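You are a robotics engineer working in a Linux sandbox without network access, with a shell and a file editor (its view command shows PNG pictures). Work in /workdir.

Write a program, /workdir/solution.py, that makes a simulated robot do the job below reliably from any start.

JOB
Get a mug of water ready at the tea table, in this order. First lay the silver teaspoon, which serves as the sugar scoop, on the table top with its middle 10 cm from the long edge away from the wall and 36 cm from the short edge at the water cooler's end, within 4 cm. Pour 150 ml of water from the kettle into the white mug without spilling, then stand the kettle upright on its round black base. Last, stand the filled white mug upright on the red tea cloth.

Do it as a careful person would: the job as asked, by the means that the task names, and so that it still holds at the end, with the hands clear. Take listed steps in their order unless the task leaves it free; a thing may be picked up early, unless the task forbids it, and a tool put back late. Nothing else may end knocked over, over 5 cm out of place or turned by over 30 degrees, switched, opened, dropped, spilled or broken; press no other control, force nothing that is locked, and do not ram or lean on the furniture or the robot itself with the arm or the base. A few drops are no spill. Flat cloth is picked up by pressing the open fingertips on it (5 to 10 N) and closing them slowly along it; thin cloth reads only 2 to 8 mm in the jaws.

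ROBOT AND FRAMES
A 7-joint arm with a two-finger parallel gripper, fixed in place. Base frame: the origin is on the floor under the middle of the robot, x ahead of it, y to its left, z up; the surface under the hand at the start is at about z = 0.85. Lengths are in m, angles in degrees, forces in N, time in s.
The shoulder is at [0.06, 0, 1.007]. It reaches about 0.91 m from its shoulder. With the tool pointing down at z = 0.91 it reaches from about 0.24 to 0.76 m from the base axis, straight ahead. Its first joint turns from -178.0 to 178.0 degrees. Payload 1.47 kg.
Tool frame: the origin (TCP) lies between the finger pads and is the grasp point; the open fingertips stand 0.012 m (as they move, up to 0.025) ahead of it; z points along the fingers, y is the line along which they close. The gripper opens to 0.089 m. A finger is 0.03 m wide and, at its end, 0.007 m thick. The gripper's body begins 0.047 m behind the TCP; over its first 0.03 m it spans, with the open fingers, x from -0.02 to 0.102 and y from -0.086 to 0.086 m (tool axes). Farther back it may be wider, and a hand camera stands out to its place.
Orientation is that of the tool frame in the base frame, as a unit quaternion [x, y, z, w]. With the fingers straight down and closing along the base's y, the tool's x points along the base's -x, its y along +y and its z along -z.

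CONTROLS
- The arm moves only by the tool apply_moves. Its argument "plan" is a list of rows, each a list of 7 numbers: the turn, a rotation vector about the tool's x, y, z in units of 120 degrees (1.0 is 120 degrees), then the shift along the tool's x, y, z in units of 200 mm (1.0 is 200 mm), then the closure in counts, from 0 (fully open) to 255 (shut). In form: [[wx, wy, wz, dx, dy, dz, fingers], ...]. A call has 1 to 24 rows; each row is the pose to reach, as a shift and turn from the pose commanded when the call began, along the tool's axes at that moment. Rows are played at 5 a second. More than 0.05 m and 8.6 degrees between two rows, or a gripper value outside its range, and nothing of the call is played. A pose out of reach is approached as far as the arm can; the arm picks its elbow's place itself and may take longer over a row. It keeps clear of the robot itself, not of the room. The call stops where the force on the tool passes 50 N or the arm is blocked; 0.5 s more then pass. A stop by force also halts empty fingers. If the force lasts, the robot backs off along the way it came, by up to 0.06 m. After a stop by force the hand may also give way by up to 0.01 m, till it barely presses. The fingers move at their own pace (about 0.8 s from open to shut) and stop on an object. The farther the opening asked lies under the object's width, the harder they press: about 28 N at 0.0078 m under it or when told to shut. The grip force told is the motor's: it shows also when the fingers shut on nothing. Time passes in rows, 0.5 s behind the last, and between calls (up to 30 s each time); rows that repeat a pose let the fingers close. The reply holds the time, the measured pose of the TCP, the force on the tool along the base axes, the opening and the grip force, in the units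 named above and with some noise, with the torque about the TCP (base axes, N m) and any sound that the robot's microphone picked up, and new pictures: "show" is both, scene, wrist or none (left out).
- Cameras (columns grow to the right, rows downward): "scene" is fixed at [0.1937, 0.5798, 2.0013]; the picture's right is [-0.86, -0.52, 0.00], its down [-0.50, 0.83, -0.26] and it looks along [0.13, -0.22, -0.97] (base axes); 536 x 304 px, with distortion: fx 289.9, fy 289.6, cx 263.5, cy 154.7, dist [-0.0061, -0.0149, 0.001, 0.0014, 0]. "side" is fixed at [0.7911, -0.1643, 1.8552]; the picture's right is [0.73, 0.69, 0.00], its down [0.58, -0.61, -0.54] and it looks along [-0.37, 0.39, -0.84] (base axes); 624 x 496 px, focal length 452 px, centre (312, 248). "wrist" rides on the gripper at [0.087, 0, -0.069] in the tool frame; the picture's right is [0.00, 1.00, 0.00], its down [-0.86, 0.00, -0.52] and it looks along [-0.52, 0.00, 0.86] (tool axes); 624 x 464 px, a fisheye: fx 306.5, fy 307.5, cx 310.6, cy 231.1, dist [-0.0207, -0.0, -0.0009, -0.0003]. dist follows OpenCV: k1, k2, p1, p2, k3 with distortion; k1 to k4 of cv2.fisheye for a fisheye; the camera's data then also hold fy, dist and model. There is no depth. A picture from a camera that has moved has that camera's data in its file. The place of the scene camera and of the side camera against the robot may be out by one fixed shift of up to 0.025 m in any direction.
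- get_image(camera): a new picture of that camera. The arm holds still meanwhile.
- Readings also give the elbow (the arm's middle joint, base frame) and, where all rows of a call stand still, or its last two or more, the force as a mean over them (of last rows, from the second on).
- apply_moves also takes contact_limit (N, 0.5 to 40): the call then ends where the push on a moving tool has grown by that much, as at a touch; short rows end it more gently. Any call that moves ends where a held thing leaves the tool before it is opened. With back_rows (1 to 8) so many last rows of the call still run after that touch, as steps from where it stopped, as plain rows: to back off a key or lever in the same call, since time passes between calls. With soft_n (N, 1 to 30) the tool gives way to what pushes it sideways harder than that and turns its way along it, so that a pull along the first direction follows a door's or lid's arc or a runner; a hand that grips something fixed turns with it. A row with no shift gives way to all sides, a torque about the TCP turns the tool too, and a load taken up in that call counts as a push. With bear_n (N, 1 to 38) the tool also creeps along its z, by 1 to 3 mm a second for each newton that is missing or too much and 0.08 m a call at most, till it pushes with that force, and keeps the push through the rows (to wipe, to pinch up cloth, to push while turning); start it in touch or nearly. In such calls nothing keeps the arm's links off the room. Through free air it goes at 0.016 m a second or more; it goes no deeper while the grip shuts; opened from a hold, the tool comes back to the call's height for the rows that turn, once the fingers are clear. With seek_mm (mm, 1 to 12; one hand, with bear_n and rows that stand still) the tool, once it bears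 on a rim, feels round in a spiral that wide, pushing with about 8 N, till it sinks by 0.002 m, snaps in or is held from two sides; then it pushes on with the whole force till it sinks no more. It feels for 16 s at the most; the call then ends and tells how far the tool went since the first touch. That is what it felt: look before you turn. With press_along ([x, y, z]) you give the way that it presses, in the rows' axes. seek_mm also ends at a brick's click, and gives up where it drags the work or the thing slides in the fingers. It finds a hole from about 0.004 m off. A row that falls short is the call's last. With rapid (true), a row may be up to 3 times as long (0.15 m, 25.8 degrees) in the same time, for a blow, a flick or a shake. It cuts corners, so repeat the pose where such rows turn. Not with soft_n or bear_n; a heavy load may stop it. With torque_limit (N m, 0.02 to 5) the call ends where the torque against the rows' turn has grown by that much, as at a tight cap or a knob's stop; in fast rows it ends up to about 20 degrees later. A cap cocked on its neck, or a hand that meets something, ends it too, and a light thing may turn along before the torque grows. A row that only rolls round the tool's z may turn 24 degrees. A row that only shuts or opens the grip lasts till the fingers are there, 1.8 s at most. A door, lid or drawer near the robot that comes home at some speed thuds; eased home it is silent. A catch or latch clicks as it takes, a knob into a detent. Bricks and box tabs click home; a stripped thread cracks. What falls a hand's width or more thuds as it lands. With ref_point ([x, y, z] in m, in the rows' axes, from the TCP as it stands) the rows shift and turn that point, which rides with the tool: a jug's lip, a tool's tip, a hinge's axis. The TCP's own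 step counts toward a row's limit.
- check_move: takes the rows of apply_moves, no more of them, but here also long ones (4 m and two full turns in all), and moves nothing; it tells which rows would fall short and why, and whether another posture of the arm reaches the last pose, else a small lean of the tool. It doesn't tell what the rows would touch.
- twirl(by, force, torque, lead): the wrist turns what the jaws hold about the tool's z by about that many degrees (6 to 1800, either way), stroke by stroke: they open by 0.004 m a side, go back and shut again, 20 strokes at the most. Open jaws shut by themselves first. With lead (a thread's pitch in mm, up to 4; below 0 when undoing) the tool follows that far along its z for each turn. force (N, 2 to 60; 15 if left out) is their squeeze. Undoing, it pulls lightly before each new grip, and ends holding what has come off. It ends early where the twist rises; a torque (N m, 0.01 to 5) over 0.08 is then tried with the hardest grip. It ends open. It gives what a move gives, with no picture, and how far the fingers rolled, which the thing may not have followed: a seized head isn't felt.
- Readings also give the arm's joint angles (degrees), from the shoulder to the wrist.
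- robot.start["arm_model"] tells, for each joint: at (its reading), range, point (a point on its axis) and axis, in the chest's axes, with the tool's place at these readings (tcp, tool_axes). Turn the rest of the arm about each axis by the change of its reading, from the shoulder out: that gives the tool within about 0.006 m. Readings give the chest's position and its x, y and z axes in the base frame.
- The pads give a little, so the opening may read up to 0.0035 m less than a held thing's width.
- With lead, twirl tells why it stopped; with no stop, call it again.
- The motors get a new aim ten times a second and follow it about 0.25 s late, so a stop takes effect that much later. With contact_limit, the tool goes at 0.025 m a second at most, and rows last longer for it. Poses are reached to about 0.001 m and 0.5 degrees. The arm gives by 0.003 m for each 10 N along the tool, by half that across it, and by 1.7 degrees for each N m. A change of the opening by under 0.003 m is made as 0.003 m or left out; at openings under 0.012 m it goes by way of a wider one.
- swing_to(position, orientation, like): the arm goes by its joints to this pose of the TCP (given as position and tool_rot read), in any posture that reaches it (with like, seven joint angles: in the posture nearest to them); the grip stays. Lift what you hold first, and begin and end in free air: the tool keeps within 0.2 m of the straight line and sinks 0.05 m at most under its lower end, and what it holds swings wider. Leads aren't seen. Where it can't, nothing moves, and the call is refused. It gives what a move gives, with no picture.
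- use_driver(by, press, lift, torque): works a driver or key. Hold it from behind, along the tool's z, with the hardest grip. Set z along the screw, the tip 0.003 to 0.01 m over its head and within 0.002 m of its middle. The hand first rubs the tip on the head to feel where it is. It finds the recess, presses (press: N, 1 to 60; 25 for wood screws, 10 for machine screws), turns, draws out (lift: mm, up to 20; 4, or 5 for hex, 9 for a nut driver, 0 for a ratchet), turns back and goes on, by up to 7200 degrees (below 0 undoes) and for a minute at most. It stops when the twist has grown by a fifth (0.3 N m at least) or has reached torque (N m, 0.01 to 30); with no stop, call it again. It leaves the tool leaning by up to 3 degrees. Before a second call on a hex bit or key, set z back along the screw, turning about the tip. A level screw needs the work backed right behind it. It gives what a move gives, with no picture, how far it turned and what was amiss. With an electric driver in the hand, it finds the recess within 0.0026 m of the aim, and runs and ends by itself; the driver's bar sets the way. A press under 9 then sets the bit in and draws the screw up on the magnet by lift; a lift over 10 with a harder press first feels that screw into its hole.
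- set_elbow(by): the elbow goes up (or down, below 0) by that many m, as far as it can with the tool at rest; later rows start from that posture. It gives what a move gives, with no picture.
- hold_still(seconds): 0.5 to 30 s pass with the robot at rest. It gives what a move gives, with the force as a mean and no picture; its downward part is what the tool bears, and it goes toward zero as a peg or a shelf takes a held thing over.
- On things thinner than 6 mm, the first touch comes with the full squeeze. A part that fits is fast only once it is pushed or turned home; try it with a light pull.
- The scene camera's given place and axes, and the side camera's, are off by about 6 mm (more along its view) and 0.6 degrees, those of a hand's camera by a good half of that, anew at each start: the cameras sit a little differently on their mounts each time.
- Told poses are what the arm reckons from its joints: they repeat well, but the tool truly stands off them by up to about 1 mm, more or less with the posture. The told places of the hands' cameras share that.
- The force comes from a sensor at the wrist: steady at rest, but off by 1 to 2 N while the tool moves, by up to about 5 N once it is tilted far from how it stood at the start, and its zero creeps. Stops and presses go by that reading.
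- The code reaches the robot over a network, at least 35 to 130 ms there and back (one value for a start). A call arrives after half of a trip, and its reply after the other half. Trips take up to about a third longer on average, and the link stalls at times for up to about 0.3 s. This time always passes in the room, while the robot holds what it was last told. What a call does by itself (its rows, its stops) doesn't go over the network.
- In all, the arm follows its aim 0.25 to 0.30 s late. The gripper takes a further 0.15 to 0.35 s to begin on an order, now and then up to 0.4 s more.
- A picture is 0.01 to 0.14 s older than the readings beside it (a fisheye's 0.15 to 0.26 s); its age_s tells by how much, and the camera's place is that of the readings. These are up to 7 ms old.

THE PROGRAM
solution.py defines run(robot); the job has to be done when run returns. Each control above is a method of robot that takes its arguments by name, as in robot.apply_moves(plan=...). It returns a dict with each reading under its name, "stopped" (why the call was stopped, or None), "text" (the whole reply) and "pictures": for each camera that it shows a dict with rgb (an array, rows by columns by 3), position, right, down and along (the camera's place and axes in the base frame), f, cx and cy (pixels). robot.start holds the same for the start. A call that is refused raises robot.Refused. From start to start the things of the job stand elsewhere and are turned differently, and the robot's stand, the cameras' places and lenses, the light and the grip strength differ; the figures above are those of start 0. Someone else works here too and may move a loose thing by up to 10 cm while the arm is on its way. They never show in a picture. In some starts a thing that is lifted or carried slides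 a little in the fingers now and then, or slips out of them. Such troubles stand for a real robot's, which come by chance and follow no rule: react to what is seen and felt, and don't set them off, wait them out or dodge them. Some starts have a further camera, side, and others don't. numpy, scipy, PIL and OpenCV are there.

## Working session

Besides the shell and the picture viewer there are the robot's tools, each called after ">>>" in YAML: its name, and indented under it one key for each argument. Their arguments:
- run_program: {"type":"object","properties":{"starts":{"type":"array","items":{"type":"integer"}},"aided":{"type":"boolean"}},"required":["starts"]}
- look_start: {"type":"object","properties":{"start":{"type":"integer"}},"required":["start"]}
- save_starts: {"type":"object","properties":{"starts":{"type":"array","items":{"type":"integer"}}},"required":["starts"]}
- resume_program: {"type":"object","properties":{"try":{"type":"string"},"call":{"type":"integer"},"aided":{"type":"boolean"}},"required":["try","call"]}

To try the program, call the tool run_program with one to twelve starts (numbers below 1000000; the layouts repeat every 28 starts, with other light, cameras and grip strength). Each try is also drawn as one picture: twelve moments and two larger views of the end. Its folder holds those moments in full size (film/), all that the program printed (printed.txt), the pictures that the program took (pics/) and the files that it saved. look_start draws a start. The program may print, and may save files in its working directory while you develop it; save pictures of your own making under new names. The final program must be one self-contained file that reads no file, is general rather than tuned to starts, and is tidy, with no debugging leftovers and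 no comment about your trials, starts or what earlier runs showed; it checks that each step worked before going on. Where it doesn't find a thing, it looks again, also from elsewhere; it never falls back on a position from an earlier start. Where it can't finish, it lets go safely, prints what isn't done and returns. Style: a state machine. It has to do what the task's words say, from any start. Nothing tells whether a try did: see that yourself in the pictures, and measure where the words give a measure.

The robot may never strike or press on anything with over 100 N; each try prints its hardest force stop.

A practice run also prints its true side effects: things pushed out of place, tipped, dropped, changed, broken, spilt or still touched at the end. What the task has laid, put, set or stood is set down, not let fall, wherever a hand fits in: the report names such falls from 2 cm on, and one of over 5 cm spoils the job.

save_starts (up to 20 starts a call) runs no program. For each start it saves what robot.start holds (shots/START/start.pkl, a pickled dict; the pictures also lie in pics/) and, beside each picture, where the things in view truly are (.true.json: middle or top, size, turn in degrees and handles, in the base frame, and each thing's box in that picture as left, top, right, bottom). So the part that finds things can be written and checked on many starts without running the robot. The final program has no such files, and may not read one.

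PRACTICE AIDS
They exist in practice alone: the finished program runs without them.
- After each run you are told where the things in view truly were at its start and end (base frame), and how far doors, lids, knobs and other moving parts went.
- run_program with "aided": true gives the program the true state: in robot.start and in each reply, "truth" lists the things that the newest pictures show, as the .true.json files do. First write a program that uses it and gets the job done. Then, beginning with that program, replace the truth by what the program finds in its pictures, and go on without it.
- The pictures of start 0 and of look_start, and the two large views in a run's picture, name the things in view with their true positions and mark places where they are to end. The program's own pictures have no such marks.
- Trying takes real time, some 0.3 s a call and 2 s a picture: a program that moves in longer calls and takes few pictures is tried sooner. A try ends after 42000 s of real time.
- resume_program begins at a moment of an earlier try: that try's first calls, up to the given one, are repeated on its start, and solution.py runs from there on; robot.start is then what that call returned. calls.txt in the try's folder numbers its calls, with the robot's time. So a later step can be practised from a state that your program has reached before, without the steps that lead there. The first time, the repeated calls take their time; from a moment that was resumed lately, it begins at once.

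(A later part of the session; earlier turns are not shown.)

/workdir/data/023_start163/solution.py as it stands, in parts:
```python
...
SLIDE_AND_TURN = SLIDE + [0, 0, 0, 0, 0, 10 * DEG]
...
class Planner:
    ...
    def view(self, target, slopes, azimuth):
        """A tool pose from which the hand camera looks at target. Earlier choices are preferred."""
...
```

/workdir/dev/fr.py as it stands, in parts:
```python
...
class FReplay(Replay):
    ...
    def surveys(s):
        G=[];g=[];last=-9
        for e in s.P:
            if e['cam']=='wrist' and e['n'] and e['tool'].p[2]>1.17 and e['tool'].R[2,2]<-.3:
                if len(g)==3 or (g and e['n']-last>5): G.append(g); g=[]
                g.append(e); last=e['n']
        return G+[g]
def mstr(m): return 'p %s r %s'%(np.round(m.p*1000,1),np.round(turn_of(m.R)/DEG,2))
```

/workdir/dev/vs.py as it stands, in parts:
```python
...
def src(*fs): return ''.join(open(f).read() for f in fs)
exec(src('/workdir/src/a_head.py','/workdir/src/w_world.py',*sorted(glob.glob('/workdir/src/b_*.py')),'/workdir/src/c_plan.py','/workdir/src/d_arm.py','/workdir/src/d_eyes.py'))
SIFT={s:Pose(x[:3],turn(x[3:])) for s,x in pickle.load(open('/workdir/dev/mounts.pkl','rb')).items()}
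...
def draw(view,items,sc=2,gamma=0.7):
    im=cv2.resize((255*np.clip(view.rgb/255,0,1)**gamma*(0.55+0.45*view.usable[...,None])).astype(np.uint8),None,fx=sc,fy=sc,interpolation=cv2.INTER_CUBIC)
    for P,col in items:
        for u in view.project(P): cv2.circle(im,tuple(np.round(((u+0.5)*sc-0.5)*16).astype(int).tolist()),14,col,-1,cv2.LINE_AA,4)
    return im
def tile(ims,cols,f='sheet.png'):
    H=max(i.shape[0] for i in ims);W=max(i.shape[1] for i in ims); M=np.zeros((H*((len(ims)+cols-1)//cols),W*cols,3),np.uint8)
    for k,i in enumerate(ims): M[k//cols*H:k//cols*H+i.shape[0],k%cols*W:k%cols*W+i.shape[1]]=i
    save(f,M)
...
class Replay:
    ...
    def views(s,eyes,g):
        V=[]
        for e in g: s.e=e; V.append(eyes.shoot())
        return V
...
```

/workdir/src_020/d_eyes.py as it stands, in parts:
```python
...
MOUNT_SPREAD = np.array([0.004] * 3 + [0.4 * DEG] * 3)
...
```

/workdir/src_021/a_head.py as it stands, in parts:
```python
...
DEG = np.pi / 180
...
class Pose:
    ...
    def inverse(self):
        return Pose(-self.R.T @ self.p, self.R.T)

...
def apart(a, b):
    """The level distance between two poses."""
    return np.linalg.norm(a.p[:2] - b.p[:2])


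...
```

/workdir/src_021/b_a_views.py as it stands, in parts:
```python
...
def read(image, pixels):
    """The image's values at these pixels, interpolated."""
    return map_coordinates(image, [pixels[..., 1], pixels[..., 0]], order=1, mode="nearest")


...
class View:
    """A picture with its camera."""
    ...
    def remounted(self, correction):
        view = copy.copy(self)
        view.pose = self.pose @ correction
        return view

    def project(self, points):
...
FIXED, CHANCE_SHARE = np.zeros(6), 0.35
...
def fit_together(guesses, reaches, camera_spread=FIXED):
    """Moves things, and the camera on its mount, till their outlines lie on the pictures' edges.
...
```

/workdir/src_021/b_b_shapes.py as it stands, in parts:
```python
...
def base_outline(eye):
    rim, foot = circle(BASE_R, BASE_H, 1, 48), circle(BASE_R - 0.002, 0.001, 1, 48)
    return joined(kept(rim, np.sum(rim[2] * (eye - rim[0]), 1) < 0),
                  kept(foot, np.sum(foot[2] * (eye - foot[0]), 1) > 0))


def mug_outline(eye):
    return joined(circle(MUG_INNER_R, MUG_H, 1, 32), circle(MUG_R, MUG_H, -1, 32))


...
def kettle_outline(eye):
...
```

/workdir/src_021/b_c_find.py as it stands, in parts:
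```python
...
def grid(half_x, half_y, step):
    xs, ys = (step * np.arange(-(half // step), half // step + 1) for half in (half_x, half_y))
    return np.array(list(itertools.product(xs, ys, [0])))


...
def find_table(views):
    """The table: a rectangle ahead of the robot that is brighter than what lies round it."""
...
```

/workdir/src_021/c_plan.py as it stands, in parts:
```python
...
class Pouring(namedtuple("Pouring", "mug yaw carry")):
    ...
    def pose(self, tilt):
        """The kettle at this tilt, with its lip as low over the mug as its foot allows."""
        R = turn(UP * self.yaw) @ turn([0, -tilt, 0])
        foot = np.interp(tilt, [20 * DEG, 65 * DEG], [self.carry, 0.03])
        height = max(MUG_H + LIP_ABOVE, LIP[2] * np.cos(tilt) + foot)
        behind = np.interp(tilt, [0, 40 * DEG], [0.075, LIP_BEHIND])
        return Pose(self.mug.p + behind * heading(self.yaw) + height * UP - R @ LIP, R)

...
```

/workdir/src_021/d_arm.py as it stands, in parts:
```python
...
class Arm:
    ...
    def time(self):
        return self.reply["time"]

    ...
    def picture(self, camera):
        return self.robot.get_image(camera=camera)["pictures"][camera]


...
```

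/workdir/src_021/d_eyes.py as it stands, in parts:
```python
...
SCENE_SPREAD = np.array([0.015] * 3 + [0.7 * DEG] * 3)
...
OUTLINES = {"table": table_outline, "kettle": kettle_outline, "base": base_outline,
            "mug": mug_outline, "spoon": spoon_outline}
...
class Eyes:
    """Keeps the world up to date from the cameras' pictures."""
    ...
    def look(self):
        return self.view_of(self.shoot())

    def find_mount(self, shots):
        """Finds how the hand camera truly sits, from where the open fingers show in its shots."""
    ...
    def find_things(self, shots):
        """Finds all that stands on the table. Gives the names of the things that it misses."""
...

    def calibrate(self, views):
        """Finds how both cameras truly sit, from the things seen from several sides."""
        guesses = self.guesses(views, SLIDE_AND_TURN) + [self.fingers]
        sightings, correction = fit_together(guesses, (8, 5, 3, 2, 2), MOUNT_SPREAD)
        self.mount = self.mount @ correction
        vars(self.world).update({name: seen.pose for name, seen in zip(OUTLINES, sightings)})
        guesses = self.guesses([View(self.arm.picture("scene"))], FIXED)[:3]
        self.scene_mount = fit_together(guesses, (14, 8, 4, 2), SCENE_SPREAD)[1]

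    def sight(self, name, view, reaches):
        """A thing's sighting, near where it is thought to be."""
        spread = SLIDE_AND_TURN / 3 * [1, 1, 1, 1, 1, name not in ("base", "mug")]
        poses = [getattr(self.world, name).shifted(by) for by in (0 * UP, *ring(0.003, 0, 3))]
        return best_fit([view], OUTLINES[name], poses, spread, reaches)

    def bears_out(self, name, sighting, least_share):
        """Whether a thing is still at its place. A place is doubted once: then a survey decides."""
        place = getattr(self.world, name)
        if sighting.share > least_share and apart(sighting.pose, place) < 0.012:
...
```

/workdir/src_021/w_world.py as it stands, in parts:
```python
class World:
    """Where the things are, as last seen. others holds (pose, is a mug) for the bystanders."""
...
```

View /workdir/runs/023_start171/film.png

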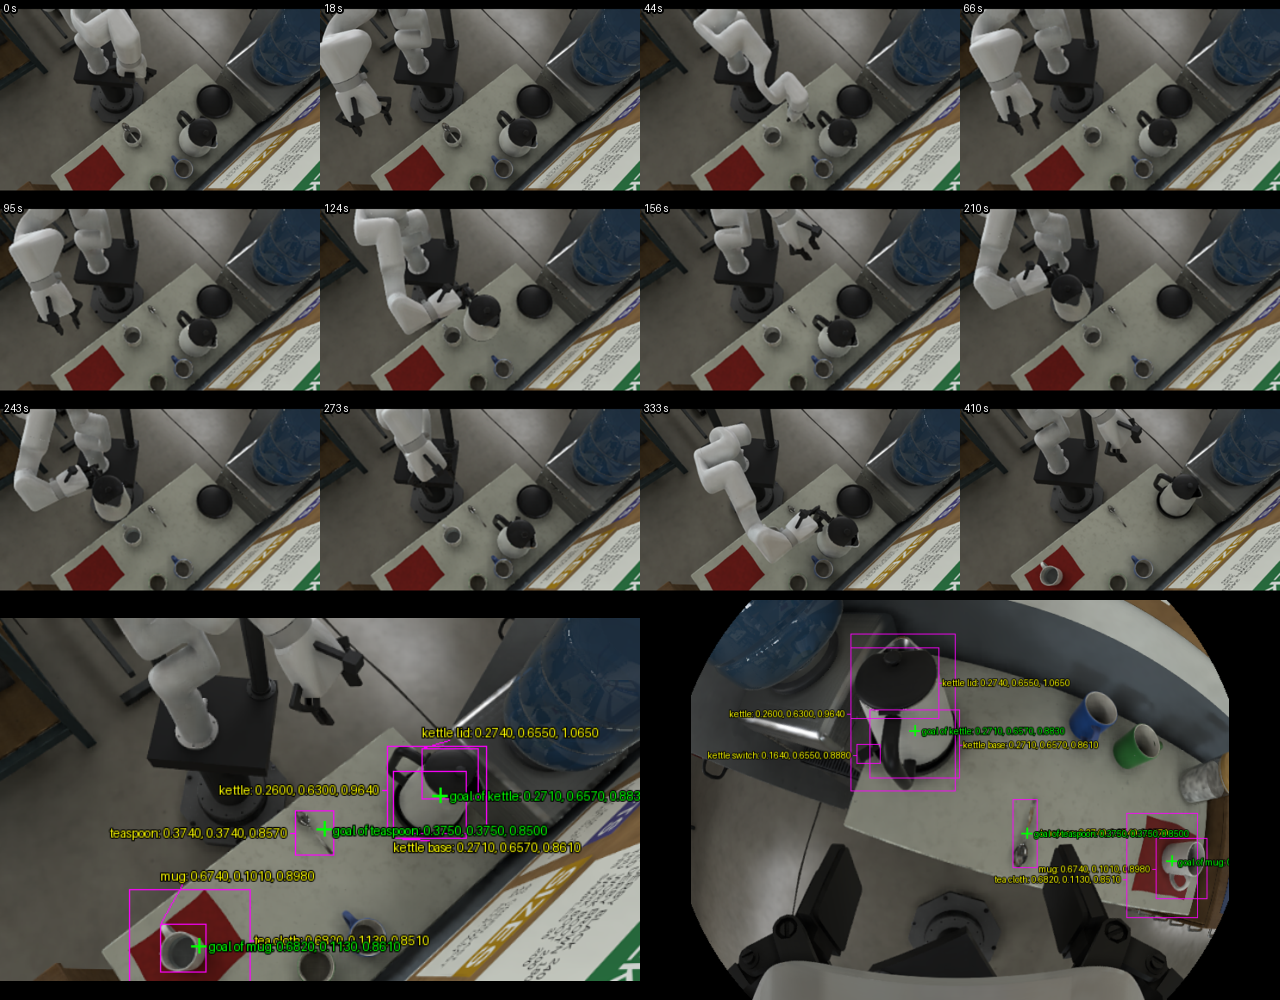

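View /workdir/runs/023_start190/film.png

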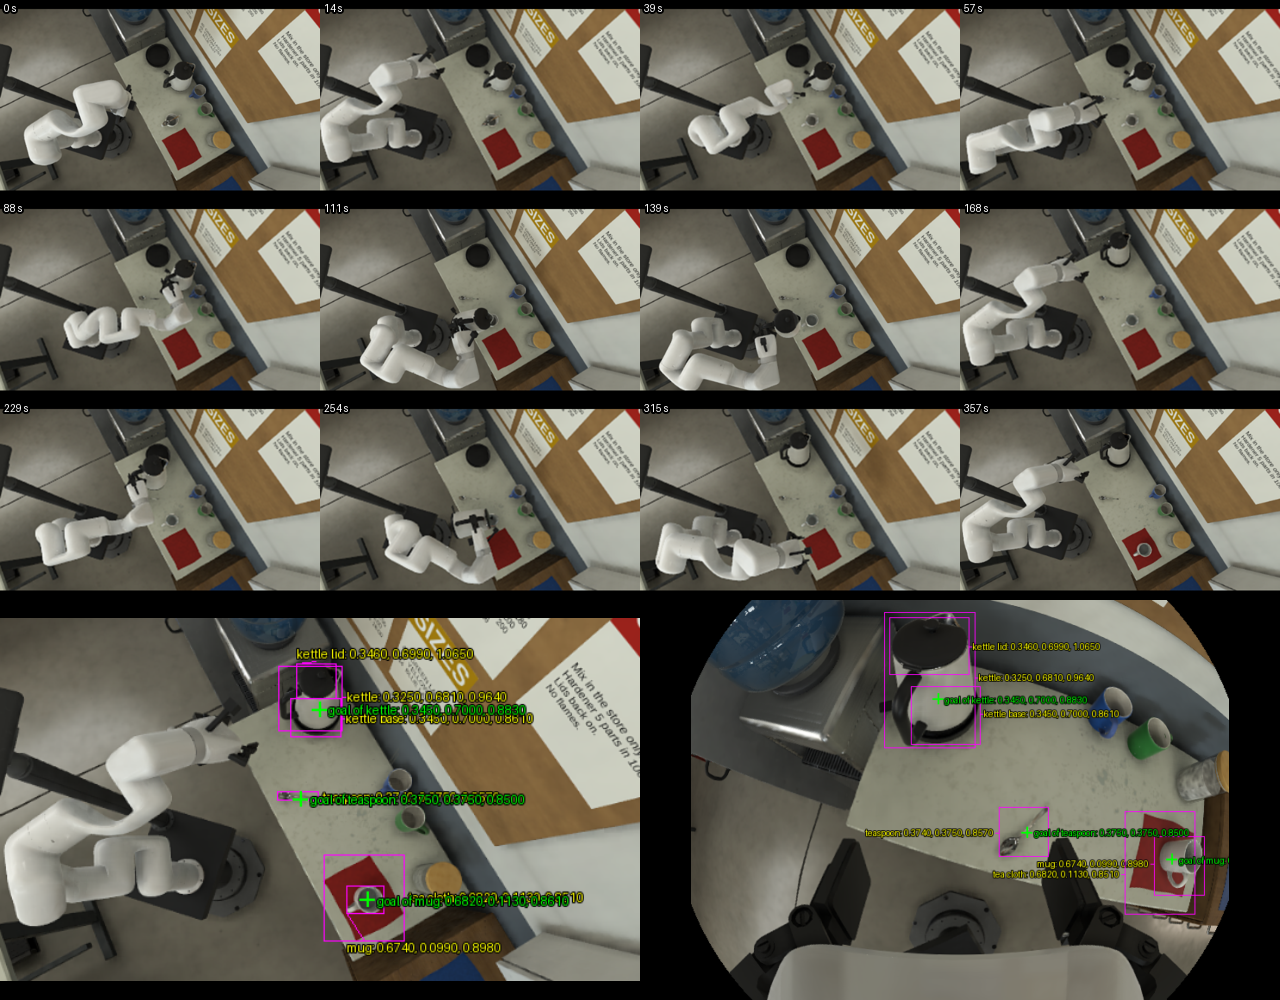

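```bash
cd /workdir/dev; export OMP_NUM_THREADS=1 OPENBLAS_NUM_THREADS=1; cat > o26.py <<'E'
from fr import *
def setup(d):
    R=FReplay('/workdir/data/'+d); w=World(); eyes=Eyes(R,None,w); G=R.surveys(); V=R.views(eyes,G[0]); eyes.find_mount(V); print('fingers',mstr(eyes.mount)); eyes.find_table(V)
    R.scene=[e for e in R.P if e['cam']=='scene'][2]; eyes.find_things(V); print('mount',mstr(eyes.mount),'scene',mstr(eyes.scene_mount)); return R,w,eyes,G
ps=lambda a:'(%.3f %.3f %.3f) %.0f'%(*a.p,a.yaw/DEG)
R,w,eyes,G=setup('023_start171'); print([[e['n'] for e in g] for g in G]); print([(e['n'],e['cam'][0]) for e in R.P])
ims=[]
for gi in range(1,len(G)-1):
    eyes.find_things(R.views(eyes,G[gi])); print('survey',gi,'kettle',ps(w.kettle),'mug',ps(w.mug),'base',ps(w.base))
    for e in [e for e in R.P if e['cam']=='wrist' and e['n']>G[gi][-1]['n']][:1]:
        if e['tool'].p[2]>1.17 or e['tool'].R[2,2]<-.9: continue
        e['last']['opening']=0.046; R.e=e; v=eyes.look(); s=eyes.sight('kettle',v,(14,7,3,2))
        print('  ',e['n'],'share %.2f off %.1f'%(s.share,1000*apart(s.pose,w.kettle)),ps(s.pose))
        ims.append(draw(v,[(s.pose@kettle_outline(s.pose.inverse()@v.pose.p)[0],(255,0,255))],1,.6))
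    for e in [e for e in R.P if e['cam']=='scene' and G[gi][-1]['n']<e['n']<G[gi+1][0]['n']]:
        v=View(pic(e)).remounted(eyes.scene_mount); out=''
        for n in('mug','base'):
            s=eyes.sight(n,v,(4,2)); out+=' %s %.2f off %.1f'%(n,s.share,1000*apart(s.pose,getattr(w,n)))
        print('   scene',e['n'],out)
        if len(ims)<9:
            im=draw(v,[(w.mug@mug_outline(w.mug.inverse()@v.pose.p)[0],(255,0,255)),(w.base@base_outline(w.base.inverse()@v.pose.p)[0],(255,0,255))],3,.6)
            c=v.project((w.mug.p+w.base.p)/2).astype(int)*3; im=np.pad(im,((400,400),(400,400),(0,0)))[c[1]+400-232:c[1]+400+232,c[0]+400-312:c[0]+400+312]; ims.append(im.copy())
tile(ims[:9],3)
for d in('023_start172','023_start178'):
    R,w,eyes,G=setup(d)
    for g in G[2:]: eyes.find_things(R.views(eyes,g)); print(d,[e['n'] for e in g],'mug',ps(w.mug),'cloth',ps(w.cloth))
E
python3 o26.py; sed -n 91,145p ../data/023_start178/calls.txt | tr '\n' ';'
```

```text
fingers p [4.7 0.1 0.7] r [-0.09  0.14  0.09]
mount p [ 5.4 -0.1  0.9] r [-0.23 -0.15  0.24] scene p [7.8 6.9 5.8] r [-0.37  0.39 -0.24]
[[4, 6, 8], [24, 26, 28], [35, 37, 39], [68, 70, 72], [123, 125, 127], [135, 137, 139], [164, 166, 168], [182, 186, 188]]
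[(0, 's'), (0, 's'), (0, 'w'), (1, 's'), (4, 'w'), (6, 'w'), (8, 'w'), (9, 's'), (12, 'w'), (15, 'w'), (24, 'w'), (26, 'w'), (28, 'w'), (32, 'w'), (35, 'w'), (37, 'w'), (39, 'w'), (42, 'w'), (45, 'w'), (49, 'w'), (52, 'w'), (55, 'w'), (56, 's'), (58, 'w'), (61, 'w'), (68, 'w'), (70, 'w'), (72, 'w'), (77, 'w'), (80, 'w'), (84, 'w'), (87, 'w'), (90, 'w'), (91, 's'), (93, 'w'), (94, 's'), (96, 'w'), (112, 'w'), (113, 's'), (116, 'w'), (123, 'w'), (125, 'w'), (127, 'w'), (132, 'w'), (135, 'w'), (137, 'w'), (139, 'w'), (144, 'w'), (147, 'w'), (151, 'w'), (154, 'w'), (155, 's'), (157, 'w'), (164, 'w'), (166, 'w'), (168, 'w'), (170, 'w'), (171, 'w'), (174, 'w'), (182, 'w'), (186, 'w'), (188, 'w')]
survey 1 kettle (0.480 0.566 0.850) -135 mug (0.500 0.273 0.850) -135 base (0.272 0.658 0.850) 0
   32 share 0.45 off 0.9 (0.481 0.565 0.850) -135
survey 2 kettle (0.481 0.566 0.850) -135 mug (0.500 0.272 0.850) -135 base (0.273 0.657 0.850) 0
   42 share 0.69 off 4.6 (0.483 0.562 0.850) -139
   scene 56  mug 0.22 off 3.8 base 0.27 off 3.0
survey 3 kettle (0.483 0.562 0.850) -124 mug (0.500 0.272 0.850) -135 base (0.273 0.657 0.850) 0
   77 share 0.50 off 0.5 (0.483 0.562 0.850) -125
   scene 91  mug 0.23 off 1.4 base 0.38 off 3.2
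   scene 94  mug 0.22 off 3.0 base 0.27 off 0.9
   scene 113  mug 0.22 off 3.4 base 0.33 off 3.2
survey 4 kettle (0.487 0.558 0.850) -128 mug (0.500 0.272 0.850) -140 base (0.273 0.657 0.850) 0
   132 share 0.48 off 1.0 (0.488 0.557 0.850) -129
survey 5 kettle (0.487 0.558 0.850) -128 mug (0.500 0.272 0.850) -135 base (0.273 0.657 0.850) 0
   144 share 0.45 off 1.1 (0.488 0.557 0.850) -129
   scene 155  mug 0.19 off 0.7 base 0.27 off 0.9
survey 6 kettle (0.277 0.654 0.866) -120 mug (0.500 0.272 0.850) -135 base (0.273 0.657 0.850) 0
fingers p [ 5.7  1.  -2.8] r [ 0.2   0.1  -0.39]
mount p [ 5.7  1.  -2.8] r [ 0.18  0.05 -0.4 ] scene p [17.1 -8.7 21. ] r [0.65 0.34 0.02]
023_start172 [79, 81, 83] mug (0.528 0.228 0.850) -135 cloth (0.648 0.079 0.850) -45
023_start172 [97, 99, 101] mug (0.529 0.226 0.850) -135 cloth (0.648 0.079 0.850) -45
023_start172 [115, 117, 121] mug (0.650 0.078 0.850) -135 cloth (0.648 0.079 0.850) -45
fingers p [-0.8 -0.6  3.5] r [0.04 0.08 0.12]
mount p [-0.6 -0.5  3.4] r [ 0.1  -0.    0.17] scene p [ 5.9 16.3  3.5] r [-0.29  0.17  0.17]
023_start178 [87, 89, 91] mug (0.443 0.258 0.850) -135 cloth (0.616 0.113 0.850) -45
023_start178 [105, 107, 109] mug (0.474 0.233 0.850) -135 cloth (0.616 0.113 0.850) -45
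023_start178 [123, 125, 127] mug (0.523 0.190 0.850) -130 cloth (0.616 0.113 0.850) -45
023_start178 [141, 143, 145] mug (0.619 0.113 0.850) -135 cloth (0.614 0.114 0.850) -45
91 181.8 s get_image;92 187.8 s apply_moves;93 187.9 s get_image;94 188.0 s get_image;95 189.2 s apply_moves;96 194.0 s apply_moves;97 194.0 s get_image;98 196.5 s apply_moves;99 199.5 s apply_moves;100 202.1 s apply_moves;101 203.1 s apply_moves;102 205.4 s apply_moves;103 207.6 s apply_moves;104 210.4 s apply_moves;105 210.5 s get_image;106 213.0 s apply_moves;107 213.1 s get_image;108 215.7 s apply_moves;109 215.7 s get_image;110 222.7 s apply_moves;111 222.7 s get_image;112 222.8 s get_image;113 224.1 s apply_moves;114 228.9 s apply_moves;115 228.9 s get_image;116 231.4 s apply_moves;117 233.8 s apply_moves;118 237.3 s apply_moves;119 238.2 s apply_moves;120 240.6 s apply_moves;121 242.8 s apply_moves;122 245.5 s apply_moves;123 245.5 s get_image;124 248.0 s apply_moves;125 248.0 s get_image;126 250.6 s apply_moves;127 250.7 s get_image;128 258.4 s apply_moves;129 258.5 s get_image;130 258.6 s get_image;131 259.8 s apply_moves;132 264.6 s apply_moves;133 264.6 s get_image;134 267.1 s apply_moves;135 269.5 s apply_moves;136 275.0 s apply_moves;137 277.9 s apply_moves;138 280.1 s apply_moves;139 282.3 s apply_moves;140 285.1 s apply_moves;141 285.2 s get_image;142 287.7 s apply_moves;143 287.7 s get_image;144 290.4 s apply_moves;145 290.4 s get_image;
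```

View /workdir/dev/sheet.png

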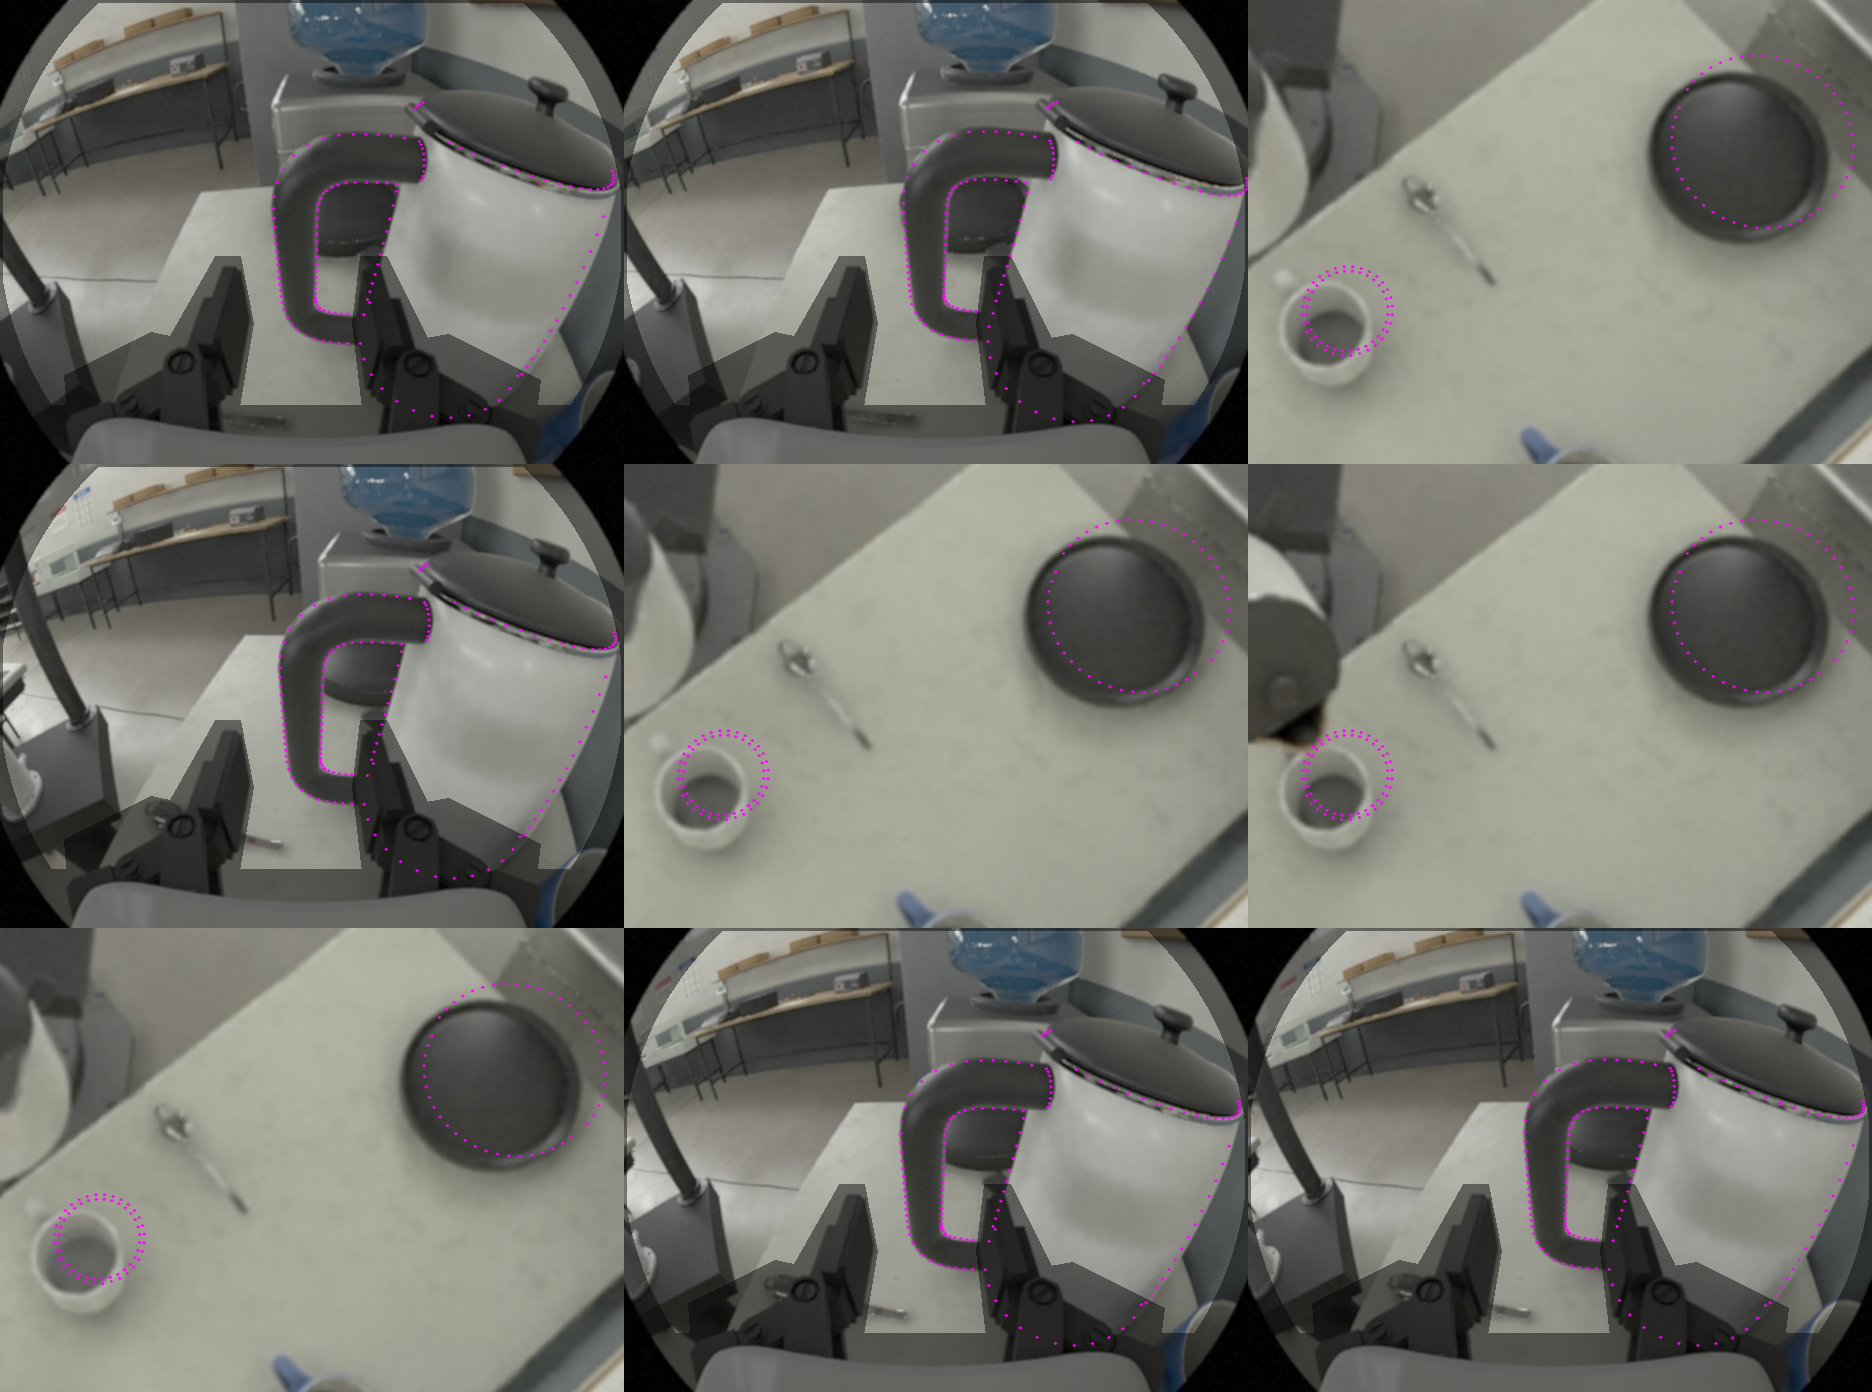

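```bash
cd /workdir; python3 - <<'E'
p='src/d_eyes.py'; s=open(p).read()
old='''        guesses = self.guesses([View(self.arm.picture("scene"))], FIXED)[:3]
        self.scene_mount = fit_together(guesses, (14, 8, 4, 2), SCENE_SPREAD)[1]
'''
new='''        scene, mounts = View(self.arm.picture("scene")), {}
        for start in map(Pose, grid(0.04, 0.04, 0.02)):
            guesses = self.guesses([scene.remounted(start)], FIXED)[:-1]
            sightings, correction = fit_together(guesses, (8, 4, 2), SCENE_SPREAD)
            mounts[start @ correction] = sum(seen.support for seen in sightings)
        self.scene_mount = max(mounts, key=mounts.get)
'''
assert old in s; open(p,'w').write(s.replace(old,new))
E
cd dev; export OMP_NUM_THREADS=1 OPENBLAS_NUM_THREADS=1; cat > o27.py <<'E'
from fr import *
import time as _t
for d in sys.argv[1:]:
    R=FReplay('/workdir/data/'+d); w=World(); eyes=Eyes(R,None,w); G=R.surveys(); V=R.views(eyes,G[0]); eyes.find_mount(V); eyes.find_table(V)
    S=[e for e in R.P if e['cam']=='scene']; R.scene=S[2]; t0=_t.time(); eyes.find_things(V); dt=_t.time()-t0
    old=fit_together(eyes.guesses([View(pic(S[2]))],FIXED)[:3],(14,8,4,2),SCENE_SPREAD)[1]; out=d
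    e=S[3] if len(S)>3 else S[2]
    for nm,m in(('old',old),('new',eyes.scene_mount)):
        v=View(pic(e)).remounted(m); out+=' | '+nm
        for n in('mug','base'):
            s=eyes.sight(n,v,(4,2)); out+=' %s %.2f %4.1f'%(n,s.share,1000*apart(s.pose,getattr(w,n)))
    print(out,' %.1fs'%dt,flush=True)
E
L=($(cd ../data; ls -d 020_* 022_* 023_*)); (python3 o27.py ${L[@]:0:18} > /tmp/a.txt 2>&1 & python3 o27.py ${L[@]:18} > /tmp/b.txt 2>&1; wait); cat /tmp/a.txt /tmp/b.txt; python3 -c "
import numpy as np
print(np.arange(-(0.04//0.02),0.04//0.02+1))"
```

```text
020_start143 | old mug 0.78  1.1 base 1.00  1.8 | new mug 0.78  1.0 base 1.00  1.8  6.0s
020_start144 | old mug 0.81  1.1 base 0.92  1.2 | new mug 0.75  0.7 base 0.92  1.5  6.8s
020_start145 | old mug 0.92  0.9 base 1.00  1.2 | new mug 0.92  0.7 base 1.00  0.6  4.7s
020_start146 | old mug 0.89  1.1 base 1.00  0.5 | new mug 0.88  1.0 base 1.00  0.9  5.3s
020_start148 | old mug 0.92  3.0 base 1.00  0.4 | new mug 0.91  1.6 base 1.00  0.4  4.3s
020_start150 | old mug 0.84  2.3 base 0.81  1.2 | new mug 0.86  2.3 base 0.81  1.0  4.9s
020_start151 | old mug 0.91  1.2 base 1.00  0.9 | new mug 0.91  0.2 base 1.00  0.5  4.6s
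020_start154 | old mug 0.95  2.3 base 1.00  0.5 | new mug 0.95  2.4 base 1.00  0.7  6.1s
020_start157 | old mug 0.78  2.2 base 1.00  0.4 | new mug 0.78  2.0 base 1.00  0.6  5.6s
020_start159 | old mug 0.73  1.0 base 1.00  0.5 | new mug 0.77  1.1 base 1.00  0.4  5.2s
020_start163 | old mug 0.81  1.0 base 0.83  0.9 | new mug 0.83  0.5 base 0.84  0.4  5.5s
020_start165 | old mug 0.88  0.4 base 1.00  1.2 | new mug 0.88  0.4 base 1.00  1.1  6.6s
022_start140 | old mug 0.81  1.9 base 0.98  0.5 | new mug 0.80  0.8 base 0.98  0.4  4.8s
022_start141 | old mug 0.89  2.2 base 1.00  0.7 | new mug 0.88  2.0 base 1.00  0.4  4.5s
022_start142 | old mug 0.75  3.4 base 0.79  0.7 | new mug 0.77  1.5 base 0.79  0.8  4.2s
022_start147 | old mug 0.81  1.0 base 1.00  0.4 | new mug 0.81  3.0 base 1.00  0.2  4.2s
022_start149 | old mug 0.86  0.8 base 1.00  0.3 | new mug 0.86  0.9 base 1.00  0.6  5.0s
022_start152 | old mug 0.84  1.6 base 0.86  2.1 | new mug 0.83  0.8 base 0.83  1.5  5.7s
022_start153 | old mug 0.92  0.9 base 1.00  1.7 | new mug 0.92  1.3 base 1.00  1.6  7.2s
022_start155 | old mug 0.80  0.8 base 1.00  0.8 | new mug 0.81  1.5 base 1.00  0.5  7.2s
022_start156 | old mug 0.83  3.1 base 0.98  0.8 | new mug 0.80  1.9 base 0.98  1.1  5.4s
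022_start158 | old mug 0.64  3.2 base 1.00  0.3 | new mug 0.64  3.2 base 1.00  0.1  4.4s
022_start166 | old mug 0.98  1.3 base 1.00  1.2 | new mug 0.98  1.1 base 1.00  1.1  5.1s
022_start167 | old mug 0.83  1.2 base 1.00  0.8 | new mug 0.83  1.0 base 1.00  0.6  4.3s
023_start163 | old mug 0.88  1.4 base 1.00  1.0 | new mug 0.88  1.2 base 1.00  0.4  5.3s
023_start171 | old mug 0.20  2.6 base 0.27  0.5 | new mug 0.97  0.6 base 1.00  1.1  5.0s
023_start172 | old mug 0.92  0.7 base 1.00  0.9 | new mug 0.94  0.8 base 1.00  0.5  4.6s
023_start176 | old mug 0.80  2.1 base 1.00  0.8 | new mug 0.80  2.4 base 1.00  0.8  3.9s
023_start178 | old mug 0.69  1.4 base 0.83  0.9 | new mug 0.70  1.2 base 0.83  0.7  6.2s
023_start185 | old mug 0.83  3.5 base 1.00  0.8 | new mug 0.95  0.3 base 1.00  0.8  6.6s
023_start188 | old mug 0.80  2.0 base 1.00  0.1 | new mug 0.80  1.1 base 1.00  0.8  5.9s
023_start189 | old mug 0.89  0.4 base 1.00  0.2 | new mug 0.89  0.3 base 1.00  0.2  5.2s
023_start190 | old mug 0.89  2.9 base 1.00  0.5 | new mug 0.89  1.9 base 1.00  0.3  5.3s
023_start191 | old mug 0.88  1.3 base 1.00  0.9 | new mug 0.88  1.3 base 1.00  0.7  5.2s
023_start192 | old mug 0.88  2.2 base 1.00  0.2 | new mug 0.84  1.2 base 1.00  0.1  5.1s
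023_start193 | old mug 0.92  2.9 base 1.00  0.3 | new mug 0.92  0.8 base 1.00  0.4  4.4s
[-2. -1.  0.  1.  2.]
```

```bash
cd /workdir; python3 - <<'E'
p='src/d_eyes.py'; s=open(p).read()
a=s.index('    def calibrate(self, views):'); b=s.index('    def sight(self')
new='''    def calibrate(self, views):
        """Finds how both cameras truly sit, from the things seen from several sides."""
        guesses = self.guesses(views, SLIDE_AND_TURN) + [self.fingers]
        sightings, correction = fit_together(guesses, (8, 5, 3, 2, 2), MOUNT_SPREAD)
        self.mount = self.mount @ correction
        vars(self.world).update({name: seen.pose for name, seen in zip(OUTLINES, sightings)})
        self.scene_mount = self.find_scene_mount(View(self.arm.picture("scene")))

    def find_scene_mount(self, view):
        """The scene camera's correction that lays the known things best on its picture."""
        support = {}
        for shift in map(Pose, grid(0.04, 0.04, 0.02)):
            guesses = self.guesses([view.remounted(shift)], FIXED)
            sightings, correction = fit_together(guesses, (8, 4, 2), SCENE_SPREAD)
            support[shift @ correction] = sum(seen.support for seen in sightings)
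        return max(support, key=support.get)

'''
open(p,'w').write(s[:a]+new+s[b:])
E
cd dev; export OMP_NUM_THREADS=1 OPENBLAS_NUM_THREADS=1; L=($(cd ../data; ls -d 020_* 022_* 023_*)); (python3 o27.py ${L[@]:0:18} > /tmp/a.txt 2>&1 & python3 o27.py ${L[@]:18} > /tmp/b.txt 2>&1; wait); cat /tmp/a.txt /tmp/b.txt | cut -d'|' -f1,3; cd ..; ./build.sh final; awk 'length>100' solution.py; diff data/solution_021.py solution.py; grep -nE "open\(|pickle|truth|start [0-9]|TODO" solution.py
```

```text
020_start143 | new mug 0.78  1.0 base 1.00  1.8  5.6s
020_start144 | new mug 0.80  1.8 base 0.92  1.5  4.4s
020_start145 | new mug 0.92  0.6 base 1.00  0.7  5.0s
020_start146 | new mug 0.88  1.0 base 1.00  0.8  4.6s
020_start148 | new mug 0.92  0.5 base 1.00  0.5  3.6s
020_start150 | new mug 0.86  1.2 base 0.81  0.7  4.6s
020_start151 | new mug 0.91  0.3 base 1.00  0.6  4.6s
020_start154 | new mug 0.95  2.0 base 1.00  0.6  5.4s
020_start157 | new mug 0.78  2.2 base 1.00  0.5  5.0s
020_start159 | new mug 0.77  0.9 base 1.00  0.3  7.6s
020_start163 | new mug 0.81  0.6 base 0.83  0.5  7.4s
020_start165 | new mug 0.86  0.5 base 1.00  1.2  5.3s
022_start140 | new mug 0.80  0.7 base 0.98  0.4  5.8s
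022_start141 | new mug 0.89  2.3 base 1.00  0.9  5.5s
022_start142 | new mug 0.77  3.8 base 0.79  0.8  3.6s
022_start147 | new mug 0.81  0.9 base 1.00  0.5  6.1s
022_start149 | new mug 0.86  0.8 base 1.00  0.4  6.6s
022_start152 | new mug 0.83  0.6 base 0.83  1.5  5.8s
022_start153 | new mug 0.91  1.0 base 1.00  1.8  4.9s
022_start155 | new mug 0.81  0.9 base 1.00  0.8  5.9s
022_start156 | new mug 0.80  1.9 base 0.98  1.1  5.3s
022_start158 | new mug 0.64  1.4 base 1.00  0.3  3.6s
022_start166 | new mug 0.98  1.0 base 1.00  1.1  4.4s
022_start167 | new mug 0.83  1.1 base 1.00  0.6  6.0s
023_start163 | new mug 0.89  0.6 base 1.00  0.3  5.4s
023_start171 | new mug 0.97  0.7 base 0.98  0.7  5.9s
023_start172 | new mug 0.94  0.7 base 1.00  0.6  5.0s
023_start176 | new mug 0.78  2.4 base 1.00  0.8  5.6s
023_start178 | new mug 0.70  1.5 base 0.83  0.7  5.8s
023_start185 | new mug 0.98  0.1 base 1.00  1.1  4.7s
023_start188 | new mug 0.80  2.0 base 1.00  0.0  4.6s
023_start189 | new mug 0.89  0.3 base 1.00  0.3  4.3s
023_start190 | new mug 0.89  1.9 base 1.00  0.3  5.1s
023_start191 | new mug 0.88  1.3 base 1.00  0.7  4.7s
023_start192 | new mug 0.86  2.0 base 1.00  0.3  6.7s
023_start193 | new mug 0.92  1.0 base 1.00  0.2  5.7s
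2002 ../solution.py
1516,1517c1516,1525
<         guesses = self.guesses([View(self.arm.picture("scene"))], FIXED)[:3]
<         self.scene_mount = fit_together(guesses, (14, 8, 4, 2), SCENE_SPREAD)[1]
---
>         self.scene_mount = self.find_scene_mount(View(self.arm.picture("scene")))
> 
>     def find_scene_mount(self, view):
>         """The scene camera's correction that lays the known things best on its picture."""
>         support = {}
>         for shift in map(Pose, grid(0.04, 0.04, 0.02)):
>             guesses = self.guesses([view.remounted(shift)], FIXED)
>             sightings, correction = fit_together(guesses, (8, 4, 2), SCENE_SPREAD)
>             support[shift @ correction] = sum(seen.support for seen in sightings)
>         return max(support, key=support.get)
```

```bash
cd /workdir; rm -rf src_024; cp -r src src_024; cp solution.py data/solution_024.py
```

```text
(no output)
```

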